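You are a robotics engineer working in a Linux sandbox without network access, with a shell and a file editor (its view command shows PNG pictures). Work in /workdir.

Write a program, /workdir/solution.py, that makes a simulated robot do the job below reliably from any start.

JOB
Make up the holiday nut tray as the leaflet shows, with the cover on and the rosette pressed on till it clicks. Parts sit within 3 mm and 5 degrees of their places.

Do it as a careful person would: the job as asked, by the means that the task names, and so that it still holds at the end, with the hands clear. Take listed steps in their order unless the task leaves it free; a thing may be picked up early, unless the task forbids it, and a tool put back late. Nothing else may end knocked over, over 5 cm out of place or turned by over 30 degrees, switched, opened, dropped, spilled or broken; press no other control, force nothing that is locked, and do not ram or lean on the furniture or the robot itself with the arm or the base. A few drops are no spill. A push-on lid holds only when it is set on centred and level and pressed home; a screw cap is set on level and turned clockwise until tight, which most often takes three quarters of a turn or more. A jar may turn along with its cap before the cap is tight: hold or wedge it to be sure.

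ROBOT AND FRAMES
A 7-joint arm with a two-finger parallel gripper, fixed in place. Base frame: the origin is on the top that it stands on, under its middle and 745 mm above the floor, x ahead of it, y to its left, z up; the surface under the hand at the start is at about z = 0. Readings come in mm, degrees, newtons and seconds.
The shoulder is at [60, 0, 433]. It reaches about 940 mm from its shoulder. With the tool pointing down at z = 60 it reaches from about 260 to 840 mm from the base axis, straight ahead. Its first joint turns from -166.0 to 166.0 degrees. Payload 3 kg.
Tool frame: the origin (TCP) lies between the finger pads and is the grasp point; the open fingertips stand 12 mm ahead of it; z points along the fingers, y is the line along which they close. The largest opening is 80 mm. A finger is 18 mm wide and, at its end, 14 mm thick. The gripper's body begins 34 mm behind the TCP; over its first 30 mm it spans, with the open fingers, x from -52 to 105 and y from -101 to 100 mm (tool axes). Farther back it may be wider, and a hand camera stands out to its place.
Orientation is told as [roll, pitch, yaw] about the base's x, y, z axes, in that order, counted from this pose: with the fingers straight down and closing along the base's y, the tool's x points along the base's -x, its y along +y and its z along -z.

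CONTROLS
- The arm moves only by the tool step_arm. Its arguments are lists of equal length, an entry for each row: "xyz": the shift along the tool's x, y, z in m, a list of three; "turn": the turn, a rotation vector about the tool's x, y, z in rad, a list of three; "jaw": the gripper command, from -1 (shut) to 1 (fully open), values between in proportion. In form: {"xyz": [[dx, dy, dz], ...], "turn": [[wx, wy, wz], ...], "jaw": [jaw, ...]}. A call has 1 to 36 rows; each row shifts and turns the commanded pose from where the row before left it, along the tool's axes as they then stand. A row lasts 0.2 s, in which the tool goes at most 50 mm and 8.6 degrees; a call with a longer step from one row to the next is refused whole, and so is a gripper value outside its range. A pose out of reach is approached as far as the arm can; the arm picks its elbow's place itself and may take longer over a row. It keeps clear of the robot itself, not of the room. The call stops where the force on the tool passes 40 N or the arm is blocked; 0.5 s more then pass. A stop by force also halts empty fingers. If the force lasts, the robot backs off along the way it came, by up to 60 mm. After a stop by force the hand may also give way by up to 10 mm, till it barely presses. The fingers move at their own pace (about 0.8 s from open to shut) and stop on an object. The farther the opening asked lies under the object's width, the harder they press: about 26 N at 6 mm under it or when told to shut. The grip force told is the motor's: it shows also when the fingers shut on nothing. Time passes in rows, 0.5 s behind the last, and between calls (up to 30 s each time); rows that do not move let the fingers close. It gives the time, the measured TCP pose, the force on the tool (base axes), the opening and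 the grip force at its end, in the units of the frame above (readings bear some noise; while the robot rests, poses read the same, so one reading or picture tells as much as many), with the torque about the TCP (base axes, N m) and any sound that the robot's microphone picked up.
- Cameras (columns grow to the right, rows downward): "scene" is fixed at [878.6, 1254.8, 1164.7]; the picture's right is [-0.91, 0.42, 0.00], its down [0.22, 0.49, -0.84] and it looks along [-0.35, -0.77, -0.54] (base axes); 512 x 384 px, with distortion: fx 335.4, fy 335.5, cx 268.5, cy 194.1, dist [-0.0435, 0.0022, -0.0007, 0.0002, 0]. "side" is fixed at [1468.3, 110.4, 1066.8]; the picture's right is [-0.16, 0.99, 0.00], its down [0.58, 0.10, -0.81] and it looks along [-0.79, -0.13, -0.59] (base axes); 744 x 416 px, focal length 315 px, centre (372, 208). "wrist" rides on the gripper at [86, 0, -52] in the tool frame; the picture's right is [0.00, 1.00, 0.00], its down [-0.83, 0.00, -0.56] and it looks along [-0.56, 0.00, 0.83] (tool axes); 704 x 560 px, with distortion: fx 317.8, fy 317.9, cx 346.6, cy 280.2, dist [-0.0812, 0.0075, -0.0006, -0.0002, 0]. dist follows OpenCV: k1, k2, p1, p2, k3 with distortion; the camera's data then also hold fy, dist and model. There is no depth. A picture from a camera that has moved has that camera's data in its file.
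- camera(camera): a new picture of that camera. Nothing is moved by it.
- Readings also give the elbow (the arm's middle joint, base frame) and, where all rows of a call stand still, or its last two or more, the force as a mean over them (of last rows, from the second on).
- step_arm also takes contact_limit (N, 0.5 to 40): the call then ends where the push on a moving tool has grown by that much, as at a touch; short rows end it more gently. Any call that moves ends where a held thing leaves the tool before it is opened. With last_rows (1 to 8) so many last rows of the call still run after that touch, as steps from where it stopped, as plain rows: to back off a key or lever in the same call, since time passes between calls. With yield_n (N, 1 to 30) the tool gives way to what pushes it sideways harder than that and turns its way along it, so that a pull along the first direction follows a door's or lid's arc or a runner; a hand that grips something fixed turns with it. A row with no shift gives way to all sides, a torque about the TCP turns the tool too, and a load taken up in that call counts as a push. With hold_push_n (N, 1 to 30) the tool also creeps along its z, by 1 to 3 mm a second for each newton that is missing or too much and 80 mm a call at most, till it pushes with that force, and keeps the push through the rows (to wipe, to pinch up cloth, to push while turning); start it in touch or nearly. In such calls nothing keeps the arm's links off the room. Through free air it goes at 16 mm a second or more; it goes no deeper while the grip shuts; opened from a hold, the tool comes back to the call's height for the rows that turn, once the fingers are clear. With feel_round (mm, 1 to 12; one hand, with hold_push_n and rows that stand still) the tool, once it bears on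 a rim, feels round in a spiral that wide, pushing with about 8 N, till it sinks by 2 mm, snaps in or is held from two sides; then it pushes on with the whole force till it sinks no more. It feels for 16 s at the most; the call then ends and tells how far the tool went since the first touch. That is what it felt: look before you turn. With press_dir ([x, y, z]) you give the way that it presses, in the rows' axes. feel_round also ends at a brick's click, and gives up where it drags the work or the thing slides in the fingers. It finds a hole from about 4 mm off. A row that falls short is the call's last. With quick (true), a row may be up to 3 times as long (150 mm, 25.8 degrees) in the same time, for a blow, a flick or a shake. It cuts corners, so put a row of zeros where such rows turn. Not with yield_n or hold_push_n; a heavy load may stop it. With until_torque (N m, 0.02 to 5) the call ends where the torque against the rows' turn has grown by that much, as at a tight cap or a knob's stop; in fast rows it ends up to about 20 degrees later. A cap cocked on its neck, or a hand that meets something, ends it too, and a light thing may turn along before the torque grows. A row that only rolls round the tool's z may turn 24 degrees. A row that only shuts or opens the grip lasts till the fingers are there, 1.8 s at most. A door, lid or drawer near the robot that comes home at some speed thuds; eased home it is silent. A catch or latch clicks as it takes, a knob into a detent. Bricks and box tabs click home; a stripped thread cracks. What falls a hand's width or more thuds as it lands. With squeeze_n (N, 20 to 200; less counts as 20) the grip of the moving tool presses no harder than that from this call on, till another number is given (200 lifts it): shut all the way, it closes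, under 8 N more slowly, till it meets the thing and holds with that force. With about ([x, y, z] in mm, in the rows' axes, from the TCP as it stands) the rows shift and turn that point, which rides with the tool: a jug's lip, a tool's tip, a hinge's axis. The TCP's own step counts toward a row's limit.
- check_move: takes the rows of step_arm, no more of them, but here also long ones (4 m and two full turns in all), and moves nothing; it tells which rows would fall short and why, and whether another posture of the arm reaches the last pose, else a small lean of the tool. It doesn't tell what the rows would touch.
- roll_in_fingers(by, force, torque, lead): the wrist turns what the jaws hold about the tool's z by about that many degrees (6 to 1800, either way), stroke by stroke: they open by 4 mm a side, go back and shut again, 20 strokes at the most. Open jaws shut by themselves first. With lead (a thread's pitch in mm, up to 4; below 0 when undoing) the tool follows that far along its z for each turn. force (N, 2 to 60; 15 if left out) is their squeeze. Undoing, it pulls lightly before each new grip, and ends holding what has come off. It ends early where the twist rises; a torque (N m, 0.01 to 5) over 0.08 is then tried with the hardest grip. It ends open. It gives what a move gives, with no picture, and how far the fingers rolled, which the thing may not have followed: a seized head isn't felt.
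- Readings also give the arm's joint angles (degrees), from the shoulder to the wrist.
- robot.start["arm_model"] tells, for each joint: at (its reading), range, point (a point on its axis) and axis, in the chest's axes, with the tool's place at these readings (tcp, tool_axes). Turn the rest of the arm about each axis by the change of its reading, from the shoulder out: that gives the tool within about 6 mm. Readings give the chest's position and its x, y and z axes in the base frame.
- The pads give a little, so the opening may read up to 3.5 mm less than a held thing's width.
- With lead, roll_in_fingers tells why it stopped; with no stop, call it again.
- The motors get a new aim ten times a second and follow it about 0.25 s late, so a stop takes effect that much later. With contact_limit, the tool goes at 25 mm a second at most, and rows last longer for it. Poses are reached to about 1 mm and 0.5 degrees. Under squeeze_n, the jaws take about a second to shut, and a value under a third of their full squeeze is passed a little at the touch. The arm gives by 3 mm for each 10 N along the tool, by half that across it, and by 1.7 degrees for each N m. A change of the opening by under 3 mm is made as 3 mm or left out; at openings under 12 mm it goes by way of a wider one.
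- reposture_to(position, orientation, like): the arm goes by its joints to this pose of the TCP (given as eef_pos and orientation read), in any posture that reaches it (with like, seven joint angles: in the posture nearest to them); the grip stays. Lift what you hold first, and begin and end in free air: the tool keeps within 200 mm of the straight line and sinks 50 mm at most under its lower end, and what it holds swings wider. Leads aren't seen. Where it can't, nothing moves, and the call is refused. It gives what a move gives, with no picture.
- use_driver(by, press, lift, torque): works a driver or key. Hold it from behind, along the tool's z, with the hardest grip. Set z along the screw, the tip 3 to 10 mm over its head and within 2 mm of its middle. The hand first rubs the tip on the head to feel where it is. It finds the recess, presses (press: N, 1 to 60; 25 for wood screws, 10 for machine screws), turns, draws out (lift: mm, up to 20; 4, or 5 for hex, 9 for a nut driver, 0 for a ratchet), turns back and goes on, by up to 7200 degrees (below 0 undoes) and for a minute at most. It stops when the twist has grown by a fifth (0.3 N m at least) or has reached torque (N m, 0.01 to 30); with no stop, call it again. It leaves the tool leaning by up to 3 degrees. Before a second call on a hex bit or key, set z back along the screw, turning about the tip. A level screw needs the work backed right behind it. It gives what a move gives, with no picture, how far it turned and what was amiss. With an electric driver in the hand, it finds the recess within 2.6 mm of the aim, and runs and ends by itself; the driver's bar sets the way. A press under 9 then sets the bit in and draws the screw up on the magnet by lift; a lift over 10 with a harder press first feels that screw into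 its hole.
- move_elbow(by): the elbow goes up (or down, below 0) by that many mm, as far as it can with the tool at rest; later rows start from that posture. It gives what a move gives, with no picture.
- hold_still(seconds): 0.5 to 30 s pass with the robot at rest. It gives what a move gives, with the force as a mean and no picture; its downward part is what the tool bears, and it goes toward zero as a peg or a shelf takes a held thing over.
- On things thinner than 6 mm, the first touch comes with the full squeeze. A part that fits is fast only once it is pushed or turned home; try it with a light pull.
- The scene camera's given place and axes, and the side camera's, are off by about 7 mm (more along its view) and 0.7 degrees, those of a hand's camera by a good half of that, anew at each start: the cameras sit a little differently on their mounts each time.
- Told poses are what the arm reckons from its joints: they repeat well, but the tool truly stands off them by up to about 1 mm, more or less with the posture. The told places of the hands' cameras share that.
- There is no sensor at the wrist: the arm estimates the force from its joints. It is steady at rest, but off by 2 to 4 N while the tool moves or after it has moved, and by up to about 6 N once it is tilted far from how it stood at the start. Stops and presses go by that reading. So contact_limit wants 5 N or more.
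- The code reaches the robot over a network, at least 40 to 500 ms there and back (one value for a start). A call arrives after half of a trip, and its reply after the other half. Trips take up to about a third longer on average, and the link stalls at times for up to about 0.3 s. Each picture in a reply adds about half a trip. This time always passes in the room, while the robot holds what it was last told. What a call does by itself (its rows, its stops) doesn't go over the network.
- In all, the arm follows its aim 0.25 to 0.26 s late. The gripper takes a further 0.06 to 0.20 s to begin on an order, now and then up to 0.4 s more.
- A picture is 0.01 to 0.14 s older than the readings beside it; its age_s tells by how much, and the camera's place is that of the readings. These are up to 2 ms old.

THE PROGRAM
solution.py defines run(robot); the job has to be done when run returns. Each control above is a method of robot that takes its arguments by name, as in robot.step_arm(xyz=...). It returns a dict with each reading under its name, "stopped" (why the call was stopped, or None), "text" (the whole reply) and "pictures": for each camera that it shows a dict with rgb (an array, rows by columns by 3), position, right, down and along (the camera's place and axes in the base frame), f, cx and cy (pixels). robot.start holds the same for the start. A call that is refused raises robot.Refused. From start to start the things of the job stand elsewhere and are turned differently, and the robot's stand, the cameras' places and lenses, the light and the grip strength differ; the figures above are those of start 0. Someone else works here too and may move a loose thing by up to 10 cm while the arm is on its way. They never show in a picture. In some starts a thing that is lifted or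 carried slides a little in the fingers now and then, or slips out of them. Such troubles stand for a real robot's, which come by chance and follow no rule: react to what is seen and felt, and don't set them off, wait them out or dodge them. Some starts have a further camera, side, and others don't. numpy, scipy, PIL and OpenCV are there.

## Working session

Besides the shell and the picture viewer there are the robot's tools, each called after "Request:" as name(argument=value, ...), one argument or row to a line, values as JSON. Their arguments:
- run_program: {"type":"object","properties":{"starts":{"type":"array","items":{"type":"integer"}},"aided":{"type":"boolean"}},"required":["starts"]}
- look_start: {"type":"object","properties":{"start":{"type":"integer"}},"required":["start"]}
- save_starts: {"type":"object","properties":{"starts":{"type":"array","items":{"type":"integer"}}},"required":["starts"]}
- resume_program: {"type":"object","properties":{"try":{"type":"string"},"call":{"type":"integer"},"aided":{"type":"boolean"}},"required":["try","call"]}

Start 0 reads:
time: 0.0
eef_pos: [533.7, 124.7, 287.3]
orientation: [0.0, 0.0, 0.0]
contact_force: [0.0, 0.0, 0.0]
ft_torque: [0.0, 0.0, 0.0]
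finger_gap: 79.9
finger_force: 0.0
joint angles: [14.7, 2.9, 0.1, 138.7, -0.1, 38.3, 14.9]
elbow: [155.0, 25.2, 743.9]
chest position: [0.0, -0.0, 432.9]
chest axes: [[1.0, 0.0002, 0.0], [-0.0002, 1.0, 0.0], [0.0, 0.0, 1.0]]
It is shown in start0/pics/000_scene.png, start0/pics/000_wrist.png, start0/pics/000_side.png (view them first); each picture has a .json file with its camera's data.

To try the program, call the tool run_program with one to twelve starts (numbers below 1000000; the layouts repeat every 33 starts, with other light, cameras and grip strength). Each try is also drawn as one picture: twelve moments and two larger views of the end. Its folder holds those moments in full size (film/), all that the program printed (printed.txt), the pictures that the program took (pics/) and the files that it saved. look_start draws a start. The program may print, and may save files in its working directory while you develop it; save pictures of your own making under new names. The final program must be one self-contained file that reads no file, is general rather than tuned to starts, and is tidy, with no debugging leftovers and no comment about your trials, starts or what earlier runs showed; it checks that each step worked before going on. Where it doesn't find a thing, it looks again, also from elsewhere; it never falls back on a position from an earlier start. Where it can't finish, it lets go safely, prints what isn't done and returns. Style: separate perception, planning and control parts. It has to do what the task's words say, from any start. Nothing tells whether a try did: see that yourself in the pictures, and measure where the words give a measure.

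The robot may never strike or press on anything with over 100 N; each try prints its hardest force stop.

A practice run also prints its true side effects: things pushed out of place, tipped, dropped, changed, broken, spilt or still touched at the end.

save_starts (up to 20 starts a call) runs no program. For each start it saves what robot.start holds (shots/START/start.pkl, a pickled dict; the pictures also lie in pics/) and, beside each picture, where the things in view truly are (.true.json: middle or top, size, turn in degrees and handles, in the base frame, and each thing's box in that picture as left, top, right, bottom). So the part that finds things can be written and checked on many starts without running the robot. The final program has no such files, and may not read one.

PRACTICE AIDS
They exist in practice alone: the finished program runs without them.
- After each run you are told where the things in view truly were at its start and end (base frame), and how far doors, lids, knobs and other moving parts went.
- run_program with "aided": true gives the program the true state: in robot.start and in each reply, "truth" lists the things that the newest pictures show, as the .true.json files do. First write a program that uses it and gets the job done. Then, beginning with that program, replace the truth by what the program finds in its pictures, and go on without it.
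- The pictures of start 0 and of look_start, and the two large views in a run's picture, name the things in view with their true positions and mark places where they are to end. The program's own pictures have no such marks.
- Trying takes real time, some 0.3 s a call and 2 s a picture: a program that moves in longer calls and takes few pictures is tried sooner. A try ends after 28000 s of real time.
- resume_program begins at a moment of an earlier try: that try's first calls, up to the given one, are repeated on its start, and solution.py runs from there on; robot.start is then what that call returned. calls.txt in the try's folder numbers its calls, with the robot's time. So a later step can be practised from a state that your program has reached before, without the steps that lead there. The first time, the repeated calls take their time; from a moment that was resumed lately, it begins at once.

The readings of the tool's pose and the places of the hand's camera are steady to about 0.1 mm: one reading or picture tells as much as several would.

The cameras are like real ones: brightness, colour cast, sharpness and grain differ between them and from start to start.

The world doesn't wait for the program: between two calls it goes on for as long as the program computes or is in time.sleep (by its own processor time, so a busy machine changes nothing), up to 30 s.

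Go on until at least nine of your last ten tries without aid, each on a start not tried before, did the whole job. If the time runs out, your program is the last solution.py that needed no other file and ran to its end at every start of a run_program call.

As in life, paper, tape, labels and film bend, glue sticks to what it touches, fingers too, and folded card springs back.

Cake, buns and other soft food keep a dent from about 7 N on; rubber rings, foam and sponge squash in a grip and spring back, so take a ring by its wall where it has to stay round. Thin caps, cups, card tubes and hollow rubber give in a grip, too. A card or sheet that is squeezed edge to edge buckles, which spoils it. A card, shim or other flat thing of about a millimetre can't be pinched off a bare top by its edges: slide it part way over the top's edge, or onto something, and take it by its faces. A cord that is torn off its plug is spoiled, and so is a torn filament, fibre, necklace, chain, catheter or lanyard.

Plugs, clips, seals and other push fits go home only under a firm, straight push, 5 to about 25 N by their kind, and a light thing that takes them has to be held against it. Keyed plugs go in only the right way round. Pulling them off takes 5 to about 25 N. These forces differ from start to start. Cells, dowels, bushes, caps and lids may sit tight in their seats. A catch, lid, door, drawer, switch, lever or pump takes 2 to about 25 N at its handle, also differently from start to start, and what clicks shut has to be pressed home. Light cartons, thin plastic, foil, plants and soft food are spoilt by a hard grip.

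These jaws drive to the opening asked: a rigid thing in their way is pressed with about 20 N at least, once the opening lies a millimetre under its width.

```bash
cd /workdir; ls -laR . | head -50; cat start0/pics/*.json; nproc; free -g; python3 -c "import cv2, scipy, numpy; print(cv2.__version__, scipy.__version__, numpy.__version__)"; pip list 2>/dev/null
```

```text
.:
total 16
drwxr-xr-x  4 agent agent 4096 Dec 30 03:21 .
drwxr-xr-x 22 root  root  4096 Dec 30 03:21 ..
drwxr-xr-x  2 agent agent 4096 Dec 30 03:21 pics
drwxr-xr-x  3 agent agent 4096 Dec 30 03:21 start0

./pics:
total 8
drwxr-xr-x 2 agent agent 4096 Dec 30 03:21 .
drwxr-xr-x 4 agent agent 4096 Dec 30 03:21 ..

./start0:
total 12
drwxr-xr-x 3 agent agent 4096 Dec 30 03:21 .
drwxr-xr-x 4 agent agent 4096 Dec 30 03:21 ..
drwxr-xr-x 2 agent agent 4096 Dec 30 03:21 pics

./start0/pics:
total 1416
drwxr-xr-x 2 agent agent   4096 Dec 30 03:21 .
drwxr-xr-x 3 agent agent   4096 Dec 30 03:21 ..
-rw-r--r-- 1 agent agent    276 Jan  1  1970 000_scene.json
-rw-r--r-- 1 agent agent 314661 Jan  1  1970 000_scene.png
-rw-r--r-- 1 agent agent    196 Jan  1  1970 000_side.json
-rw-r--r-- 1 agent agent 600291 Jan  1  1970 000_side.png
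-rw-r--r-- 1 agent agent    272 Jan  1  1970 000_wrist.json
-rw-r--r-- 1 agent agent 507935 Jan  1  1970 000_wrist.png
{"position": [878.6, 1254.8, 1164.7], "right": [-0.9086, 0.4177, 0.0], "down": [0.2241, 0.4876, -0.8438], "along": [-0.3524, -0.7667, -0.5367], "f": 335.4, "cx": 268.5, "cy": 194.1, "fy": 335.5, "dist": [-0.0435, 0.0022, -0.0007, 0.0002, 0], "model": "radial", "age_s": 0.121}{"position": [1468.3, 110.4, 1066.8], "right": [-0.1639, 0.9865, 0.0], "down": [0.5845, 0.0971, -0.8056], "along": [-0.7947, -0.132, -0.5925], "f": 315.0, "cx": 372.0, "cy": 208.0, "age_s": 0.096}{"position": [447.3, 124.8, 339.9], "right": [-0.0008, 1.0, 0.0004], "down": [0.8281, 0.0004, 0.5605], "along": [0.5605, 0.0007, -0.8281], "f": 317.8, "cx": 346.6, "cy": 280.2, "fy": 317.9, "dist": [-0.0812, 0.0075, -0.0006, -0.0002, 0], "model": "radial", "age_s": 0.115}2
               total        used        free      shared  buff/cache   available
Mem:               3           0           3           0           0           3
Swap:              0           0           0
4.12.0 1.16.1 2.3.5
```

View /workdir/start0/pics/000_scene.png

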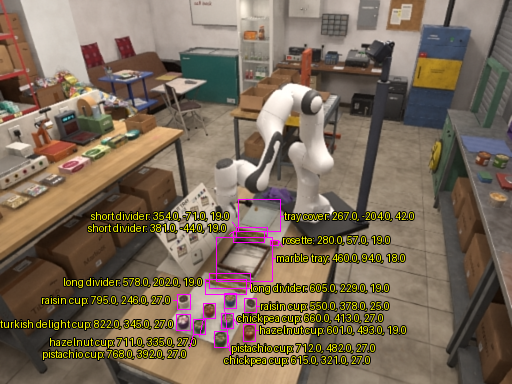

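View /workdir/start0/pics/000_wrist.png

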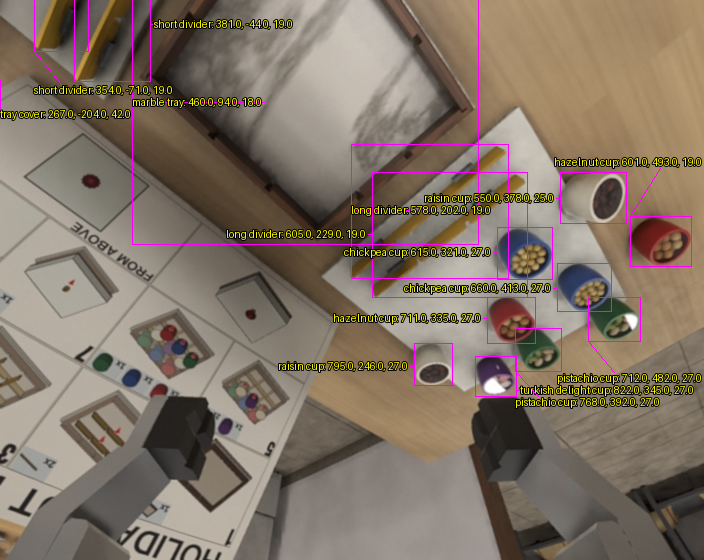

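View /workdir/start0/pics/000_side.png

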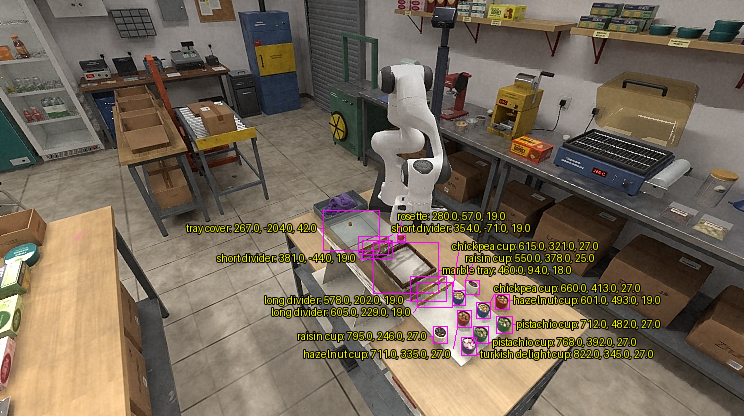

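Request:
save_starts(
  starts=[0,1,2,3,4,5,6,7,8,9,10,11,12,13,14,15,16,17,18,19],
)

```text
shots/0: start.pkl, pics/000_scene.true.json, pics/000_wrist.true.json, pics/000_side.true.json
shots/1: start.pkl, pics/000_scene.true.json, pics/000_wrist.true.json, pics/000_side.true.json
shots/2: start.pkl, pics/000_scene.true.json, pics/000_wrist.true.json, pics/000_side.true.json
shots/3: start.pkl, pics/000_scene.true.json, pics/000_wrist.true.json, pics/000_side.true.json
shots/4: start.pkl, pics/000_scene.true.json, pics/000_wrist.true.json, pics/000_side.true.json
shots/5: start.pkl, pics/000_scene.true.json, pics/000_wrist.true.json, pics/000_side.true.json
shots/6: start.pkl, pics/000_scene.true.json, pics/000_wrist.true.json, pics/000_side.true.json
shots/7: start.pkl, pics/000_scene.true.json, pics/000_wrist.true.json, pics/000_side.true.json
shots/8: start.pkl, pics/000_scene.true.json, pics/000_wrist.true.json, pics/000_side.true.json
shots/9: start.pkl, pics/000_scene.true.json, pics/000_wrist.true.json, pics/000_side.true.json
shots/10: start.pkl, pics/000_scene.true.json, pics/000_wrist.true.json, pics/000_side.true.json
shots/11: start.pkl, pics/000_scene.true.json, pics/000_wrist.true.json, pics/000_side.true.json
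shots/12: start.pkl, pics/000_scene.true.json, pics/000_wrist.true.json, pics/000_side.true.json
shots/13: start.pkl, pics/000_scene.true.json, pics/000_wrist.true.json, pics/000_side.true.json
shots/14: start.pkl, pics/000_scene.true.json, pics/000_wrist.true.json, pics/000_side.true.json
shots/15: start.pkl, pics/000_scene.true.json, pics/000_wrist.true.json, pics/000_side.true.json
shots/16: start.pkl, pics/000_scene.true.json, pics/000_wrist.true.json, pics/000_side.true.json
shots/17: start.pkl, pics/000_scene.true.json, pics/000_wrist.true.json, pics/000_side.true.json
shots/18: start.pkl, pics/000_scene.true.json, pics/000_wrist.true.json, pics/000_side.true.json
shots/19: start.pkl, pics/000_scene.true.json, pics/000_wrist.true.json, pics/000_side.true.json
```

Request:
save_starts(
  starts=[20,21,22,23,24,25,26,27,28,29,30,31,32],
)

```text
shots/20: start.pkl, pics/000_scene.true.json, pics/000_wrist.true.json, pics/000_side.true.json
shots/21: start.pkl, pics/000_scene.true.json, pics/000_wrist.true.json, pics/000_side.true.json
shots/22: start.pkl, pics/000_scene.true.json, pics/000_wrist.true.json, pics/000_side.true.json
shots/23: start.pkl, pics/000_scene.true.json, pics/000_wrist.true.json, pics/000_side.true.json
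shots/24: start.pkl, pics/000_scene.true.json, pics/000_wrist.true.json, pics/000_side.true.json
shots/25: start.pkl, pics/000_scene.true.json, pics/000_wrist.true.json, pics/000_side.true.json
shots/26: start.pkl, pics/000_scene.true.json, pics/000_wrist.true.json, pics/000_side.true.json
shots/27: start.pkl, pics/000_scene.true.json, pics/000_wrist.true.json, pics/000_side.true.json
shots/28: start.pkl, pics/000_scene.true.json, pics/000_wrist.true.json, pics/000_side.true.json
shots/29: start.pkl, pics/000_scene.true.json, pics/000_wrist.true.json, pics/000_side.true.json
shots/30: start.pkl, pics/000_scene.true.json, pics/000_wrist.true.json, pics/000_side.true.json
shots/31: start.pkl, pics/000_scene.true.json, pics/000_wrist.true.json, pics/000_side.true.json
shots/32: start.pkl, pics/000_scene.true.json, pics/000_wrist.true.json, pics/000_side.true.json
```

```bash
cd /workdir; ls shots/0/pics; cat shots/0/pics/000_scene.true.json; echo; python3 -c "
import pickle
d=pickle.load(open('shots/0/start.pkl','rb'))
for k,v in d.items():
    if k=='pictures':
        for c,p in v.items(): print(c,{a:(b if a!='rgb' else b.shape) for a,b in p.items()})
    else: print(k,':',v)
"
```

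```text
000_scene.json
000_scene.png
000_scene.true.json
000_side.json
000_side.png
000_side.true.json
000_wrist.json
000_wrist.png
000_wrist.true.json
{"time_s": 0.0, "things": [{"name": "marble tray", "centre": [460.0, 94.0, 18.0], "size": [222.0, 201.0, 36.0], "yaw": -137.0, "tilt": 0, "foot_top_z": [0.0, 36.0], "box": [216, 237, 272, 281]}, {"name": "long divider", "centre": [605.0, 229.0, 19.0], "size": [199.0, 3.0, 22.0], "yaw": -45.0, "tilt": 0, "foot_top_z": [8.0, 30.0], "box": [205, 279, 246, 294]}, {"name": "short divider", "centre": [381.0, -44.0, 19.0], "size": [178.0, 3.0, 22.0], "yaw": -45.0, "tilt": 0, "foot_top_z": [8.0, 30.0], "box": [233, 231, 264, 242]}, {"name": "long divider", "centre": [578.0, 202.0, 19.0], "size": [199.0, 3.0, 22.0], "yaw": -45.0, "tilt": 0, "foot_top_z": [8.0, 30.0], "box": [209, 273, 250, 288]}, {"name": "short divider", "centre": [354.0, -71.0, 19.0], "size": [178.0, 3.0, 22.0], "yaw": -45.0, "tilt": 0, "foot_top_z": [8.0, 30.0], "box": [236, 227, 267, 237]}, {"name": "hazelnut cup", "centre": [711.0, 335.0, 27.0], "size": [48.0, 48.0, 38.0], "yaw": -135.0, "tilt": 0, "foot_top_z": [8.0, 46.0], "box": [203, 303, 215, 318]}, {"name": "chickpea cup", "centre": [660.0, 413.0, 27.0], "size": [48.0, 48.0, 38.0], "yaw": 52.0, "tilt": 0, "foot_top_z": [8.0, 46.0], "box": [221, 313, 233, 328]}, {"name": "pistachio cup", "centre": [712.0, 482.0, 27.0], "size": [48.0, 48.0, 38.0], "yaw": -148.0, "tilt": 0, "foot_top_z": [8.0, 46.0], "box": [214, 331, 227, 347]}, {"name": "raisin cup", "centre": [550.0, 378.0, 25.0], "size": [48.0, 48.0, 38.0], "yaw": -52.0, "tilt": 20, "foot_top_z": [-2.0, 52.0], "box": [244, 298, 256, 312]}, {"name": "turkish delight cup", "centre": [822.0, 345.0, 27.0], "size": [48.0, 48.0, 38.0], "yaw": -90.0, "tilt":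 0, "foot_top_z": [8.0, 46.0], "box": [176, 314, 190, 330]}, {"name": "raisin cup", "centre": [795.0, 246.0, 27.0], "size": [48.0, 48.0, 38.0], "yaw": 144.0, "tilt": 0, "foot_top_z": [8.0, 46.0], "box": [177, 294, 190, 309]}, {"name": "pistachio cup", "centre": [768.0, 392.0, 27.0], "size": [48.0, 48.0, 38.0], "yaw": -135.0, "tilt": 0, "foot_top_z": [8.0, 46.0], "box": [193, 319, 205, 334]}, {"name": "chickpea cup", "centre": [615.0, 321.0, 27.0], "size": [48.0, 48.0, 38.0], "yaw": -171.0, "tilt": 0, "foot_top_z": [8.0, 46.0], "box": [224, 293, 236, 308]}, {"name": "hazelnut cup", "centre": [601.0, 493.0, 19.0], "size": [48.0, 48.0, 38.0], "yaw": 143.0, "tilt": 0, "foot_top_z": [0.0, 38.0], "box": [243, 324, 255, 341]}, {"name": "tray cover", "centre": [267.0, -204.0, 42.0], "size": [217.0, 196.0, 67.0], "yaw": 133.0, "tilt": 0, "foot_top_z": [8.0, 75.0], "box": [238, 199, 280, 231]}, {"name": "rosette", "centre": [280.0, 57.0, 19.0], "size": [42.0, 42.0, 22.0], "yaw": -135.0, "tilt": 0, "foot_top_z": [8.0, 30.0], "box": [270, 240, 278, 245]}]}
stopped : None
text : time: 0.0
eef_pos: [533.7, 124.7, 287.3]
orientation: [0.0, 0.0, 0.0]
contact_force: [0.0, 0.0, 0.0]
ft_torque: [0.0, 0.0, 0.0]
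finger_gap: 79.9
finger_force: 0.0
joint angles: [14.7, 2.9, 0.1, 138.7, -0.1, 38.3, 14.9]
elbow: [155.0, 25.2, 743.9]
chest position: [0.0, -0.0, 432.9]
chest axes: [[1.0, 0.0002, 0.0], [-0.0002, 1.0, 0.0], [0.0, 0.0, 1.0]]
time : 0.0
eef_pos : [533.7, 124.7, 287.3]
orientation : [0.0, 0.0, 0.0]
contact_force : [0.0, 0.0, 0.0]
ft_torque : [0.0, 0.0, 0.0]
finger_gap : 79.9
finger_force : 0.0
joint angles : [14.7, 2.9, 0.1, 138.7, -0.1, 38.3, 14.9]
elbow : [155.0, 25.2, 743.9]
chest position : [0.0, -0.0, 432.9]
chest axes : [[1.0, 0.0002, 0.0], [-0.0002, 1.0, 0.0], [0.0, 0.0, 1.0]]
scene {'position': array([ 878.6, 1254.8, 1164.7]), 'right': array([-0.9086,  0.4177,  0.    ]), 'down': array([ 0.2241,  0.4876, -0.8438]), 'along': array([-0.3524, -0.7667, -0.5367]), 'f': 335.4, 'cx': 268.5, 'cy': 194.1, 'fy': 335.5, 'dist': array([-0.0435,  0.0022, -0.0007,  0.0002,  0.    ]), 'model': 'radial', 'age_s': 0.121, 'rgb': (384, 512, 3)}
wrist {'position': array([447.3, 124.8, 339.9]), 'right': array([-8.e-04,  1.e+00,  4.e-04]), 'down': array([8.281e-01, 4.000e-04, 5.605e-01]), 'along': array([ 5.605e-01,  7.000e-04, -8.281e-01]), 'f': 317.8, 'cx': 346.6, 'cy': 280.2, 'fy': 317.9, 'dist': array([-0.0812,  0.0075, -0.0006, -0.0002,  0.    ]), 'model': 'radial', 'age_s': 0.115, 'rgb': (560, 704, 3)}
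side {'position': array([1468.3,  110.4, 1066.8]), 'right': array([-0.1639,  0.9865,  0.    ]), 'down': array([ 0.5845,  0.0971, -0.8056]), 'along': array([-0.7947, -0.132 , -0.5925]), 'f': 315.0, 'cx': 372.0, 'cy': 208.0, 'age_s': 0.096, 'rgb': (416, 744, 3)}
arm_model : {'at': [14.69, 2.93, 0.07, 138.74, -0.09, 38.31, 14.85], 'range': [[-164.0, 164.0], [-99.0, 99.0], [-164.0, 164.0], [6.0, 174.0], [-164.0, 164.0], [-33.0, 179.0], [-209.0, 119.0]], 'point': [[60.0, 0.0, 0.0], [60.0, 0.0, 0.0], [75.6, 4.1, 315.6], [155.3, 25.1, 311.4], [448.2, 102.2, 61.4], [448.2, 102.2, 61.4], [533.3, 124.7, -45.6]], 'axis': [[0.0, 0.0, 1.0], [-0.2536, 0.9673, 0.0], [0.0494, 0.0129, 0.9987], [-0.2547, 0.967, 0.0001], [0.5998, 0.158, -0.7844], [-0.2559, 0.9667, -0.0009], [0.0007, -0.0008, -1.0]], 'slides': [False, False, False, False, False, False, False], 'tcp': [533.4, 124.6, -145.6], 'tool_axes': [[-1.0, 0.0004, -0.0007], [0.0004, 1.0, -0.0008], [0.0007, -0.0008, -1.0]]}
```

View /workdir/shots/0/pics/000_wrist.png

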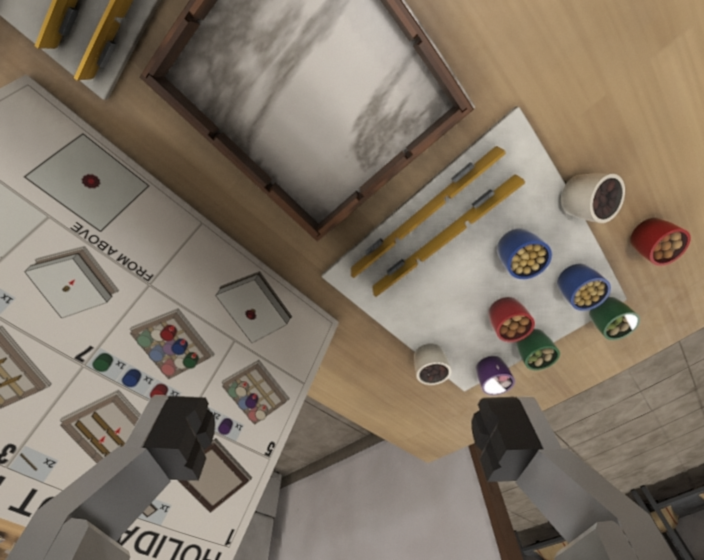

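```bash
cd /workdir; cat > lay.py <<'E'
import json,glob,pickle
for s in range(33):
    th={}
    allt=[]
    for c in ['scene','side','wrist']:
        try: d=json.load(open(f'shots/{s}/pics/000_{c}.true.json'))
        except: continue
        for t in d['things']:
            key=(t['name'],tuple(t['centre']))
            if key not in th: th[key]=t
    d=pickle.load(open(f'shots/{s}/start.pkl','rb'))
    print('---',s,d['eef_pos'],d['orientation'],list(d['pictures']), len(th))
    for k,t in sorted(th.items()):
        if 'cup' in t['name']: continue
        print('  ',t['name'],t['centre'],t['size'],t['yaw'],t['tilt'],t['foot_top_z'])
    print('  cups',[(t['name'][:4],[int(x) for x in t['centre']],t['tilt']) for k,t in sorted(th.items()) if 'cup' in t['name']], set(tuple(t['size']) for t in th.values() if 'cup' in t['name']))
E
python3 lay.py | head -150
```

```text
--- 0 [533.7, 124.7, 287.3] [0.0, 0.0, 0.0] ['scene', 'wrist', 'side'] 16
   long divider [578.0, 202.0, 19.0] [199.0, 3.0, 22.0] -45.0 0 [8.0, 30.0]
   long divider [605.0, 229.0, 19.0] [199.0, 3.0, 22.0] -45.0 0 [8.0, 30.0]
   marble tray [460.0, 94.0, 18.0] [222.0, 201.0, 36.0] -137.0 0 [0.0, 36.0]
   rosette [280.0, 57.0, 19.0] [42.0, 42.0, 22.0] -135.0 0 [8.0, 30.0]
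   short divider [354.0, -71.0, 19.0] [178.0, 3.0, 22.0] -45.0 0 [8.0, 30.0]
   short divider [381.0, -44.0, 19.0] [178.0, 3.0, 22.0] -45.0 0 [8.0, 30.0]
   tray cover [267.0, -204.0, 42.0] [217.0, 196.0, 67.0] 133.0 0 [8.0, 75.0]
  cups [('chic', [615, 321, 27], 0), ('chic', [660, 413, 27], 0), ('haze', [601, 493, 19], 0), ('haze', [711, 335, 27], 0), ('pist', [712, 482, 27], 0), ('pist', [768, 392, 27], 0), ('rais', [550, 378, 25], 20), ('rais', [795, 246, 27], 0), ('turk', [822, 345, 27], 0)] {(48.0, 48.0, 38.0)}
--- 1 [526.6, -29.9, 341.0] [0.0, 0.0, 0.0] ['scene', 'wrist', 'side'] 16
   long divider [552.0, -266.0, 19.0] [199.0, 3.0, 22.0] -90.0 0 [8.0, 30.0]
   long divider [590.0, -266.0, 19.0] [199.0, 3.0, 22.0] -90.0 0 [8.0, 30.0]
   marble tray [387.0, -271.0, 18.0] [222.0, 201.0, 36.0] 180.0 0 [0.0, 36.0]
   rosette [221.0, -132.0, 19.0] [42.0, 42.0, 22.0] 27.0 0 [8.0, 30.0]
   short divider [200.0, -301.0, 19.0] [178.0, 3.0, 22.0] -90.0 0 [8.0, 30.0]
   short divider [238.0, -301.0, 19.0] [178.0, 3.0, 22.0] -90.0 0 [8.0, 30.0]
   tray cover [50.0, -266.0, 42.0] [217.0, 196.0, 67.0] 180.0 0 [8.0, 75.0]
  cups [('chic', [660, -266, 27], 0), ('chic', [793, -31, 19], 0), ('haze', [740, -266, 27], 0), ('haze', [740, -181, 27], 0), ('pist', [675, -368, 27], 0), ('pist', [835, -262, 27], 0), ('rais', [660, -181, 27], 0), ('rais', [748, -396, 27], 0), ('turk', [820, -351, 27], 0)] {(48.0, 48.0, 38.0)}
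--- 2 [520.9, 52.5, 310.6] [0.0, 0.0, 0.0] ['scene', 'wrist', 'side'] 16
   long divider [316.0, 102.0, 19.0] [199.0, 3.0, 22.0] 0.0 0 [8.0, 30.0]
   long divider [316.0, 140.0, 19.0] [199.0, 3.0, 22.0] 0.0 0 [8.0, 30.0]
   marble tray [297.0, -57.0, 18.0] [222.0, 201.0, 36.0] -168.0 0 [0.0, 36.0]
   rosette [185.0, -243.0, 19.0] [42.0, 42.0, 22.0] 156.0 0 [8.0, 30.0]
   short divider [351.0, -250.0, 19.0] [178.0, 3.0, 22.0] 0.0 0 [8.0, 30.0]
   short divider [351.0, -212.0, 19.0] [178.0, 3.0, 22.0] 0.0 0 [8.0, 30.0]
   tray cover [316.0, -400.0, 42.0] [217.0, 196.0, 67.0] -90.0 0 [8.0, 75.0]
  cups [('chic', [218, 293, 27], 0), ('chic', [316, 210, 27], 0), ('haze', [88, 246, 19], 0), ('haze', [316, 290, 27], 0), ('pist', [316, 370, 27], 0), ('pist', [401, 210, 27], 0), ('rais', [231, 210, 27], 0), ('rais', [435, 310, 27], 0), ('turk', [467, 398, 24], 15)] {(48.0, 48.0, 38.0)}
--- 3 [370.4, 282.0, 258.4] [0.0, 0.0, 0.0] ['scene', 'wrist', 'side'] 16
   long divider [614.0, 167.0, 19.0] [199.0, 3.0, 22.0] -45.0 0 [8.0, 30.0]
   long divider [641.0, 194.0, 19.0] [199.0, 3.0, 22.0] -45.0 0 [8.0, 30.0]
   marble tray [500.0, 56.0, 18.0] [222.0, 201.0, 36.0] -137.0 0 [0.0, 36.0]
   rosette [303.0, 6.0, 19.0] [42.0, 42.0, 22.0] -135.0 0 [8.0, 30.0]
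   short divider [390.0, -107.0, 19.0] [178.0, 3.0, 22.0] -45.0 0 [8.0, 30.0]
   short divider [416.0, -80.0, 19.0] [178.0, 3.0, 22.0] -45.0 0 [8.0, 30.0]
   tray cover [259.0, -188.0, 42.0] [217.0, 196.0, 67.0] -135.0 0 [8.0, 75.0]
  cups [('chic', [690, 243, 27], 0), ('chic', [690, 385, 27], 0), ('haze', [575, 502, 19], 0), ('haze', [742, 320, 27], 0), ('pist', [536, 305, 23], 14), ('pist', [786, 159, 27], 0), ('rais', [634, 313, 27], 0), ('rais', [840, 221, 27], 0), ('turk', [825, 354, 27], 0)] {(48.0, 48.0, 38.0)}
--- 4 [220.3, 364.9, 255.6] [0.0, 0.0, -0.1] ['scene', 'wrist', 'side'] 16
   long divider [578.0, 132.0, 19.0] [199.0, 3.0, 22.0] -45.0 0 [8.0, 30.0]
   long divider [605.0, 159.0, 19.0] [199.0, 3.0, 22.0] -45.0 0 [8.0, 30.0]
   marble tray [471.0, 17.0, 18.0] [222.0, 201.0, 36.0] -135.0 0 [0.0, 36.0]
   rosette [258.0, 14.0, 11.0] [42.0, 42.0, 22.0] 155.0 0 [0.0, 22.0]
   short divider [354.0, -142.0, 19.0] [178.0, 3.0, 22.0] -45.0 0 [8.0, 30.0]
   short divider [381.0, -115.0, 19.0] [178.0, 3.0, 22.0] -45.0 0 [8.0, 30.0]
   tray cover [223.0, -223.0, 42.0] [217.0, 196.0, 67.0] -135.0 0 [8.0, 75.0]
  cups [('chic', [627, 398, 23], 13), ('chic', [655, 208, 27], 0), ('haze', [486, 250, 24], 15), ('haze', [557, 367, 19], 0), ('pist', [753, 123, 27], 0), ('pist', [798, 335, 27], 0), ('rais', [730, 272, 27], 0), ('rais', [798, 192, 27], 0), ('turk', [841, 273, 27], 0)] {(48.0, 48.0, 38.0)}
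--- 5 [444.8, -193.5, 337.0] [0.0, 0.0, 0.0] ['scene', 'wrist', 'side'] 16
   long divider [578.0, 132.0, 19.0] [199.0, 3.0, 22.0] -45.0 0 [8.0, 30.0]
   long divider [605.0, 159.0, 19.0] [199.0, 3.0, 22.0] -45.0 0 [8.0, 30.0]
   marble tray [488.0, 23.0, 18.0] [222.0, 201.0, 36.0] 45.0 0 [0.0, 36.0]
   rosette [259.0, -24.0, 19.0] [42.0, 42.0, 22.0] -60.0 0 [8.0, 30.0]
   short divider [354.0, -142.0, 19.0] [178.0, 3.0, 22.0] -45.0 0 [8.0, 30.0]
   short divider [381.0, -115.0, 19.0] [178.0, 3.0, 22.0] -45.0 0 [8.0, 30.0]
   tray cover [223.0, -223.0, 42.0] [217.0, 196.0, 67.0] -135.0 0 [8.0, 75.0]
  cups [('chic', [655, 208, 27], 0), ('chic', [708, 381, 27], 0), ('haze', [487, 419, 19], 0), ('haze', [673, 316, 27], 0), ('pist', [715, 148, 27], 0), ('pist', [778, 332, 27], 0), ('rais', [502, 268, 24], 15), ('rais', [771, 205, 27], 0), ('turk', [828, 261, 27], 0)] {(48.0, 48.0, 38.0)}
--- 6 [478.6, 290.7, 309.5] [0.0, 0.0, 0.0] ['scene', 'wrist', 'side'] 16
   long divider [578.0, 132.0, 19.0] [199.0, 3.0, 22.0] -45.0 0 [8.0, 30.0]
   long divider [605.0, 159.0, 19.0] [199.0, 3.0, 22.0] -45.0 0 [8.0, 30.0]
   marble tray [468.0, 10.0, 18.0] [222.0, 201.0, 36.0] -133.0 0 [0.0, 36.0]
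   rosette [268.0, -29.0, 19.0] [42.0, 42.0, 22.0] -135.0 0 [8.0, 30.0]
   short divider [354.0, -142.0, 19.0] [178.0, 3.0, 22.0] -45.0 0 [8.0, 30.0]
   short divider [381.0, -115.0, 19.0] [178.0, 3.0, 22.0] -45.0 0 [8.0, 30.0]
   tray cover [223.0, -223.0, 42.0] [217.0, 196.0, 67.0] -135.0 0 [8.0, 75.0]
  cups [('chic', [577, 451, 19], 0), ('chic', [676, 197, 27], 0), ('haze', [633, 354, 27], 0), ('haze', [711, 265, 27], 0), ('pist', [745, 112, 27], 0), ('pist', [778, 314, 27], 0), ('rais', [595, 268, 27], 0), ('rais', [771, 205, 27], 0), ('turk', [734, 398, 27], 0)] {(48.0, 48.0, 38.0)}
--- 7 [514.2, 221.8, 300.3] [0.0, 0.0, -0.1] ['scene', 'wrist', 'side'] 16
   long divider [316.0, 102.0, 19.0] [199.0, 3.0, 22.0] 0.0 0 [8.0, 30.0]
   long divider [316.0, 140.0, 19.0] [199.0, 3.0, 22.0] 0.0 0 [8.0, 30.0]
   marble tray [325.0, -62.0, 18.0] [222.0, 201.0, 36.0] -2.0 0 [0.0, 36.0]
   rosette [210.0, -231.0, 19.0] [42.0, 42.0, 22.0] -90.0 0 [8.0, 30.0]
   short divider [351.0, -250.0, 19.0] [178.0, 3.0, 22.0] 0.0 0 [8.0, 30.0]
   short divider [351.0, -212.0, 19.0] [178.0, 3.0, 22.0] 0.0 0 [8.0, 30.0]
   tray cover [316.0, -400.0, 42.0] [217.0, 196.0, 67.0] -90.0 0 [8.0, 75.0]
  cups [('chic', [234, 360, 27], 0), ('chic', [316, 210, 27], 0), ('haze', [103, 317, 19], 0), ('haze', [262, 289, 27], 0), ('pist', [332, 403, 27], 0), ('pist', [401, 210, 27], 0), ('rais', [231, 210, 27], 0), ('rais', [460, 278, 25], 20), ('turk', [467, 380, 24], 15)] {(48.0, 48.0, 38.0)}
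--- 8 [470.5, 118.8, 305.0] [0.0, 0.0, 0.1] ['scene', 'wrist', 'side'] 16
   long divider [578.0, 132.0, 19.0] [199.0, 3.0, 22.0] -45.0 0 [8.0, 30.0]
   long divider [605.0, 159.0, 19.0] [199.0, 3.0, 22.0] -45.0 0 [8.0, 30.0]
   marble tray [464.0, 46.0, 18.0] [222.0, 201.0, 36.0] -48.0 0 [0.0, 36.0]
   rosette [255.0, -6.0, 19.0] [42.0, 42.0, 22.0] 169.0 0 [8.0, 30.0]
   short divider [354.0, -142.0, 19.0] [178.0, 3.0, 22.0] -45.0 0 [8.0, 30.0]
   short divider [381.0, -115.0, 19.0] [178.0, 3.0, 22.0] -45.0 0 [8.0, 30.0]
   tray cover [223.0, -223.0, 42.0] [217.0, 196.0, 67.0] -135.0 0 [8.0, 75.0]
  cups [('chic', [591, 470, 19], 0), ('chic', [659, 190, 27], 0), ('haze', [511, 388, 19], 0), ('haze', [706, 284, 27], 0), ('pist', [734, 119, 27], 0), ('pist', [798, 332, 27], 0), ('rais', [610, 271, 27], 0), ('rais', [826, 173, 24], 18), ('turk', [857, 259, 27], 0)] {(48.0, 48.0, 38.0)}
--- 9 [468.3, 124.9, 292.7] [-0.1, 0.1, 0.1] ['scene', 'wrist', 'side'] 16
   long divider [578.0, 202.0, 19.0] [199.0, 3.0, 22.0] -45.0 0 [8.0, 30.0]
   long divider [605.0, 229.0, 19.0] [199.0, 3.0, 22.0] -45.0 0 [8.0, 30.0]
   marble tray [438.0, 107.0, 18.0] [222.0, 201.0, 36.0] -137.0 0 [0.0, 36.0]
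   rosette [254.0, 64.0, 19.0] [42.0, 42.0, 22.0] 156.0 0 [8.0, 30.0]
   short divider [354.0, -71.0, 19.0] [178.0, 3.0, 22.0] -45.0 0 [8.0, 30.0]
   short divider [381.0, -44.0, 19.0] [178.0, 3.0, 22.0] -45.0 0 [8.0, 30.0]
   tray cover [255.0, -194.0, 42.0] [217.0, 196.0, 67.0] -49.0 0 [8.0, 75.0]
  cups [('chic', [476, 517, 19], 0), ('chic', [701, 336, 27], 0), ('haze', [675, 415, 27], 0), ('haze', [683, 515, 24], 17), ('pist', [732, 210, 27], 0), ('pist', [768, 392, 27], 0), ('rais', [579, 378, 27], 0), ('rais', [771, 275, 27], 0), ('turk', [846, 307, 27], 0)] {(48.0, 48.0, 38.0)}
--- 10 [268.8, 378.1, 309.4] [0.0, 0.0, 0.0] ['scene', 'wrist', 'side'] 16
   long divider [578.0, 132.0, 19.0] [199.0, 3.0, 22.0] -45.0 0 [8.0, 30.0]
   long divider [605.0, 159.0, 19.0] [199.0, 3.0, 22.0] -45.0 0 [8.0, 30.0]
   marble tray [496.0, 10.0, 18.0] [222.0, 201.0, 36.0] -135.0 0 [0.0, 36.0]
   rosette [269.0, -18.0, 19.0] [42.0, 42.0, 22.0] 146.0 0 [8.0, 30.0]
   short divider [354.0, -142.0, 19.0] [178.0, 3.0, 22.0] -45.0 0 [8.0, 30.0]
   short divider [381.0, -115.0, 19.0] [178.0, 3.0, 22.0] -45.0 0 [8.0, 30.0]
   tray cover [223.0, -223.0, 42.0] [217.0, 196.0, 67.0] -135.0 0 [8.0, 75.0]
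  cups [('chic', [668, 316, 27], 0), ('chic', [708, 381, 27], 0), ('haze', [560, 396, 19], 0), ('haze', [711, 265, 27], 0), ('pist', [706, 132, 27], 0), ('pist', [768, 321, 27], 0), ('rais', [638, 207, 27], 0), ('rais', [757, 202, 27], 0), ('turk', [829, 284, 27], 0)] {(48.0, 48.0, 38.0)}
--- 11 [538.9, -152.6, 257.5] [0.0, -0.1, 0.0] ['scene', 'wrist', 'side'] 16
   long divider [578.0, 132.0, 19.0] [199.0, 3.0, 22.0] -45.0 0 [8.0, 30.0]
   long divider [605.0, 158.0, 19.0] [199.0, 3.0, 22.0] -45.0 0 [8.0, 30.0]
   marble tray [455.0, 22.0, 18.0] [222.0, 201.0, 36.0] -135.0 0 [0.0, 36.0]
   rosette [268.0, -29.0, 19.0] [42.0, 42.0, 22.0] -135.0 0 [8.0, 30.0]
   short divider [354.0, -142.0, 19.0] [178.0, 3.0, 22.0] -45.0 0 [8.0, 30.0]
   short divider [381.0, -115.0, 19.0] [178.0, 3.0, 22.0] -45.0 0 [8.0, 30.0]
   tray cover [223.0, -223.0, 42.0] [217.0, 196.0, 67.0] -135.0 0 [8.0, 75.0]
  cups [('chic', [655, 208, 27], 0), ('chic', [708, 381, 27], 0), ('haze', [550, 491, 19], 0), ('haze', [703, 272, 27], 0), ('pist', [703, 130, 27], 0), ('pist', [768, 321, 27], 0), ('rais', [569, 281, 27], 0), ('rais', [794, 175, 27], 0), ('turk', [849, 255, 27], 0)] {(48.0, 48.0, 38.0)}
--- 12 [496.1, -194.7, 294.4] [0.0, 0.1, 0.0] ['scene', 'wrist', 'side'] 16
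   long divider [578.0, 132.0, 19.0] [199.0, 3.0, 22.0] -45.0 0 [8.0, 30.0]
   long divider [605.0, 159.0, 19.0] [199.0, 3.0, 22.0] -45.0 0 [8.0, 30.0]
   marble tray [481.0, 24.0, 18.0] [222.0, 201.0, 36.0] -135.0 0 [0.0, 36.0]
   rosette [268.0, -29.0, 19.0] [42.0, 42.0, 22.0] -135.0 0 [8.0, 30.0]
   short divider [354.0, -142.0, 19.0] [178.0, 3.0, 22.0] -45.0 0 [8.0, 30.0]
   short divider [381.0, -115.0, 19.0] [178.0, 3.0, 22.0] -45.0 0 [8.0, 30.0]
   tray cover [223.0, -223.0, 42.0] [217.0, 196.0, 67.0] -135.0 0 [8.0, 75.0]
  cups [('chic', [617, 250, 27], 0), ('chic', [667, 340, 27], 0), ('haze', [564, 455, 19], 0), ('haze', [813, 265, 27], 0), ('pist', [753, 137, 27], 0), ('pist', [768, 321, 27], 0), ('rais', [564, 301, 27], 0), ('rais', [771, 205, 27], 0), ('turk', [732, 387, 27], 0)] {(48.0, 48.0, 38.0)}
--- 13 [485.5, -49.7, 346.7] [0.0, 0.0, 0.0] ['scene', 'wrist', 'side'] 16
   long divider [578.0, 132.0, 19.0] [199.0, 3.0, 22.0] -45.0 0 [8.0, 30.0]
   long divider [605.0, 159.0, 19.0] [199.0, 3.0, 22.0] -45.0 0 [8.0, 30.0]
   marble tray [471.0, 17.0, 18.0] [222.0, 201.0, 36.0] -135.0 0 [0.0, 36.0]
   rosette [268.0, -29.0, 19.0] [42.0, 42.0, 22.0] -135.0 0 [8.0, 30.0]
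   short divider [354.0, -142.0, 19.0] [178.0, 3.0, 22.0] -45.0 0 [8.0, 30.0]
   short divider [381.0, -115.0, 19.0] [178.0, 3.0, 22.0] -45.0 0 [8.0, 30.0]
   tray cover [223.0, -223.0, 42.0] [217.0, 196.0, 67.0] -135.0 0 [8.0, 75.0]
  cups [('chic', [643, 211, 27], 0), ('chic', [699, 399, 27], 0), ('haze', [523, 396, 19], 0), ('haze', [691, 293, 27], 0), ('pist', [715, 148, 27], 0), ('pist', [764, 339, 27], 0), ('rais', [595, 268, 27], 0), ('rais', [803, 224, 27], 0), ('turk', [837, 293, 27], 0)] {(48.0, 48.0, 38.0)}
--- 14 [482.5, 283.7, 302.5] [0.0, 0.0, 0.0] ['scene', 'wrist', 'side'] 16
   long divider [366.0, -81.0, 19.0] [199.0, 3.0, 22.0] -45.0 0 [8.0, 30.0]
   long divider [393.0, -54.0, 19.0] [199.0, 3.0, 22.0] -45.0 0 [8.0, 30.0]
   marble tray [234.0, -185.0, 18.0] [222.0, 201.0, 36.0] -136.0 0 [0.0, 36.0]
   rosette [36.0, -231.0, 19.0] [42.0, 42.0, 22.0] 84.0 0 [8.0, 30.0]
   short divider [142.0, -354.0, 19.0] [178.0, 3.0, 22.0] -45.0 0 [8.0, 30.0]
   short divider [169.0, -327.0, 19.0] [178.0, 3.0, 22.0] -45.0 0 [8.0, 30.0]
   tray cover [11.0, -436.0, 42.0] [217.0, 196.0, 67.0] -135.0 0 [8.0, 75.0]
  cups [('chic', [329, 196, 19], 0), ('chic', [443, -4, 27], 0), ('haze', [474, 183, 27], 0), ('haze', [489, 55, 27], 0), ('pist', [503, -64, 27], 0), ('pist', [594, 98, 27], 0), ('rais', [383, 68, 27], 0), ('rais', [559, -8, 27], 0), ('turk', [656, 20, 27], 0)] {(48.0, 48.0, 38.0)}
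--- 15 [483.5, -41.2, 269.4] [0.0, 0.0, 0.0] ['scene', 'wrist', 'side'] 16
   long divider [578.0, 132.0, 19.0] [199.0, 3.0, 22.0] -45.0 0 [8.0, 30.0]
   long divider [605.0, 158.0, 19.0] [199.0, 3.0, 22.0] -45.0 0 [8.0, 30.0]
   marble tray [435.0, 44.0, 18.0] [222.0, 201.0, 36.0] -133.0 0 [0.0, 36.0]
   rosette [268.0, -29.0, 19.0] [42.0, 42.0, 22.0] -135.0 0 [8.0, 30.0]
   short divider [354.0, -142.0, 19.0] [178.0, 3.0, 22.0] -45.0 0 [8.0, 30.0]
   short divider [381.0, -115.0, 19.0] [178.0, 3.0, 22.0] -45.0 0 [8.0, 30.0]
   tray cover [223.0, -223.0, 42.0] [217.0, 196.0, 67.0] -135.0 0 [8.0, 75.0]
  cups [('chic', [491, 409, 19], 0), ('chic', [662, 201, 27], 0), ('haze', [682, 383, 27], 0), ('haze', [711, 264, 27], 0), ('pist', [729, 136, 27], 0), ('pist', [753, 322, 27], 0), ('rais', [595, 268, 27], 0), ('rais', [771, 204, 27], 0), ('turk', [861, 248, 27], 0)] {(48.0, 48.0, 38.0)}
--- 16 [441.1, -192.0, 264.6] [0.0, 0.0, 0.0] ['scene', 'wrist', 'side'] 16
   long divider [578.0, 132.0, 19.0] [199.0, 3.0, 22.0] -45.0 0 [8.0, 30.0]
   long divider [605.0, 158.0, 19.0] [199.0, 3.0, 22.0] -45.0 0 [8.0, 30.0]
   marble tray [485.0, 16.0, 18.0] [222.0, 201.0, 36.0] -134.0 0 [0.0, 36.0]
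   rosette [274.0, -4.0, 19.0] [42.0, 42.0, 22.0] -18.0 0 [8.0, 30.0]
   short divider [354.0, -142.0, 19.0] [178.0, 3.0, 22.0] -45.0 0 [8.0, 30.0]Traceback (most recent call last):
  File "/workdir/lay.py", line 15, in <module>
    print('  ',t['name'],t['centre'],t['size'],t['yaw'],t['tilt'],t['foot_top_z'])
    ~~~~~^^^^^^^^^^^^^^^^^^^^^^^^^^^^^^^^^^^^^^^^^^^^^^^^^^^^^^^^^^^^^^^^^^^^^^^^^
BrokenPipeError: [Errno 32] Broken pipe
```

```bash
cd /workdir; python3 -c "
import cv2,numpy as np
for k in range(3):
    ims=[cv2.resize(cv2.imread(f'shots/{s}/pics/000_wrist.png'),(469,373),interpolation=cv2.INTER_AREA) for s in range(k*12,min(33,k*12+12))]
    while len(ims)<12: ims.append(ims[0]*0)
    cv2.imwrite(f'pics/m_wrist{k}.png',np.vstack([np.hstack(ims[i*4:i*4+4]) for i in range(3)]))
    ims=[cv2.imread(f'shots/{s}/pics/000_scene.png') for s in range(k*12,min(33,k*12+12))]
    while len(ims)<12: ims.append(ims[0]*0)
    cv2.imwrite(f'pics/m_scene{k}.png',np.vstack([np.hstack(ims[i*4:i*4+4]) for i in range(3)]))
"
```

```text
(no output)
```

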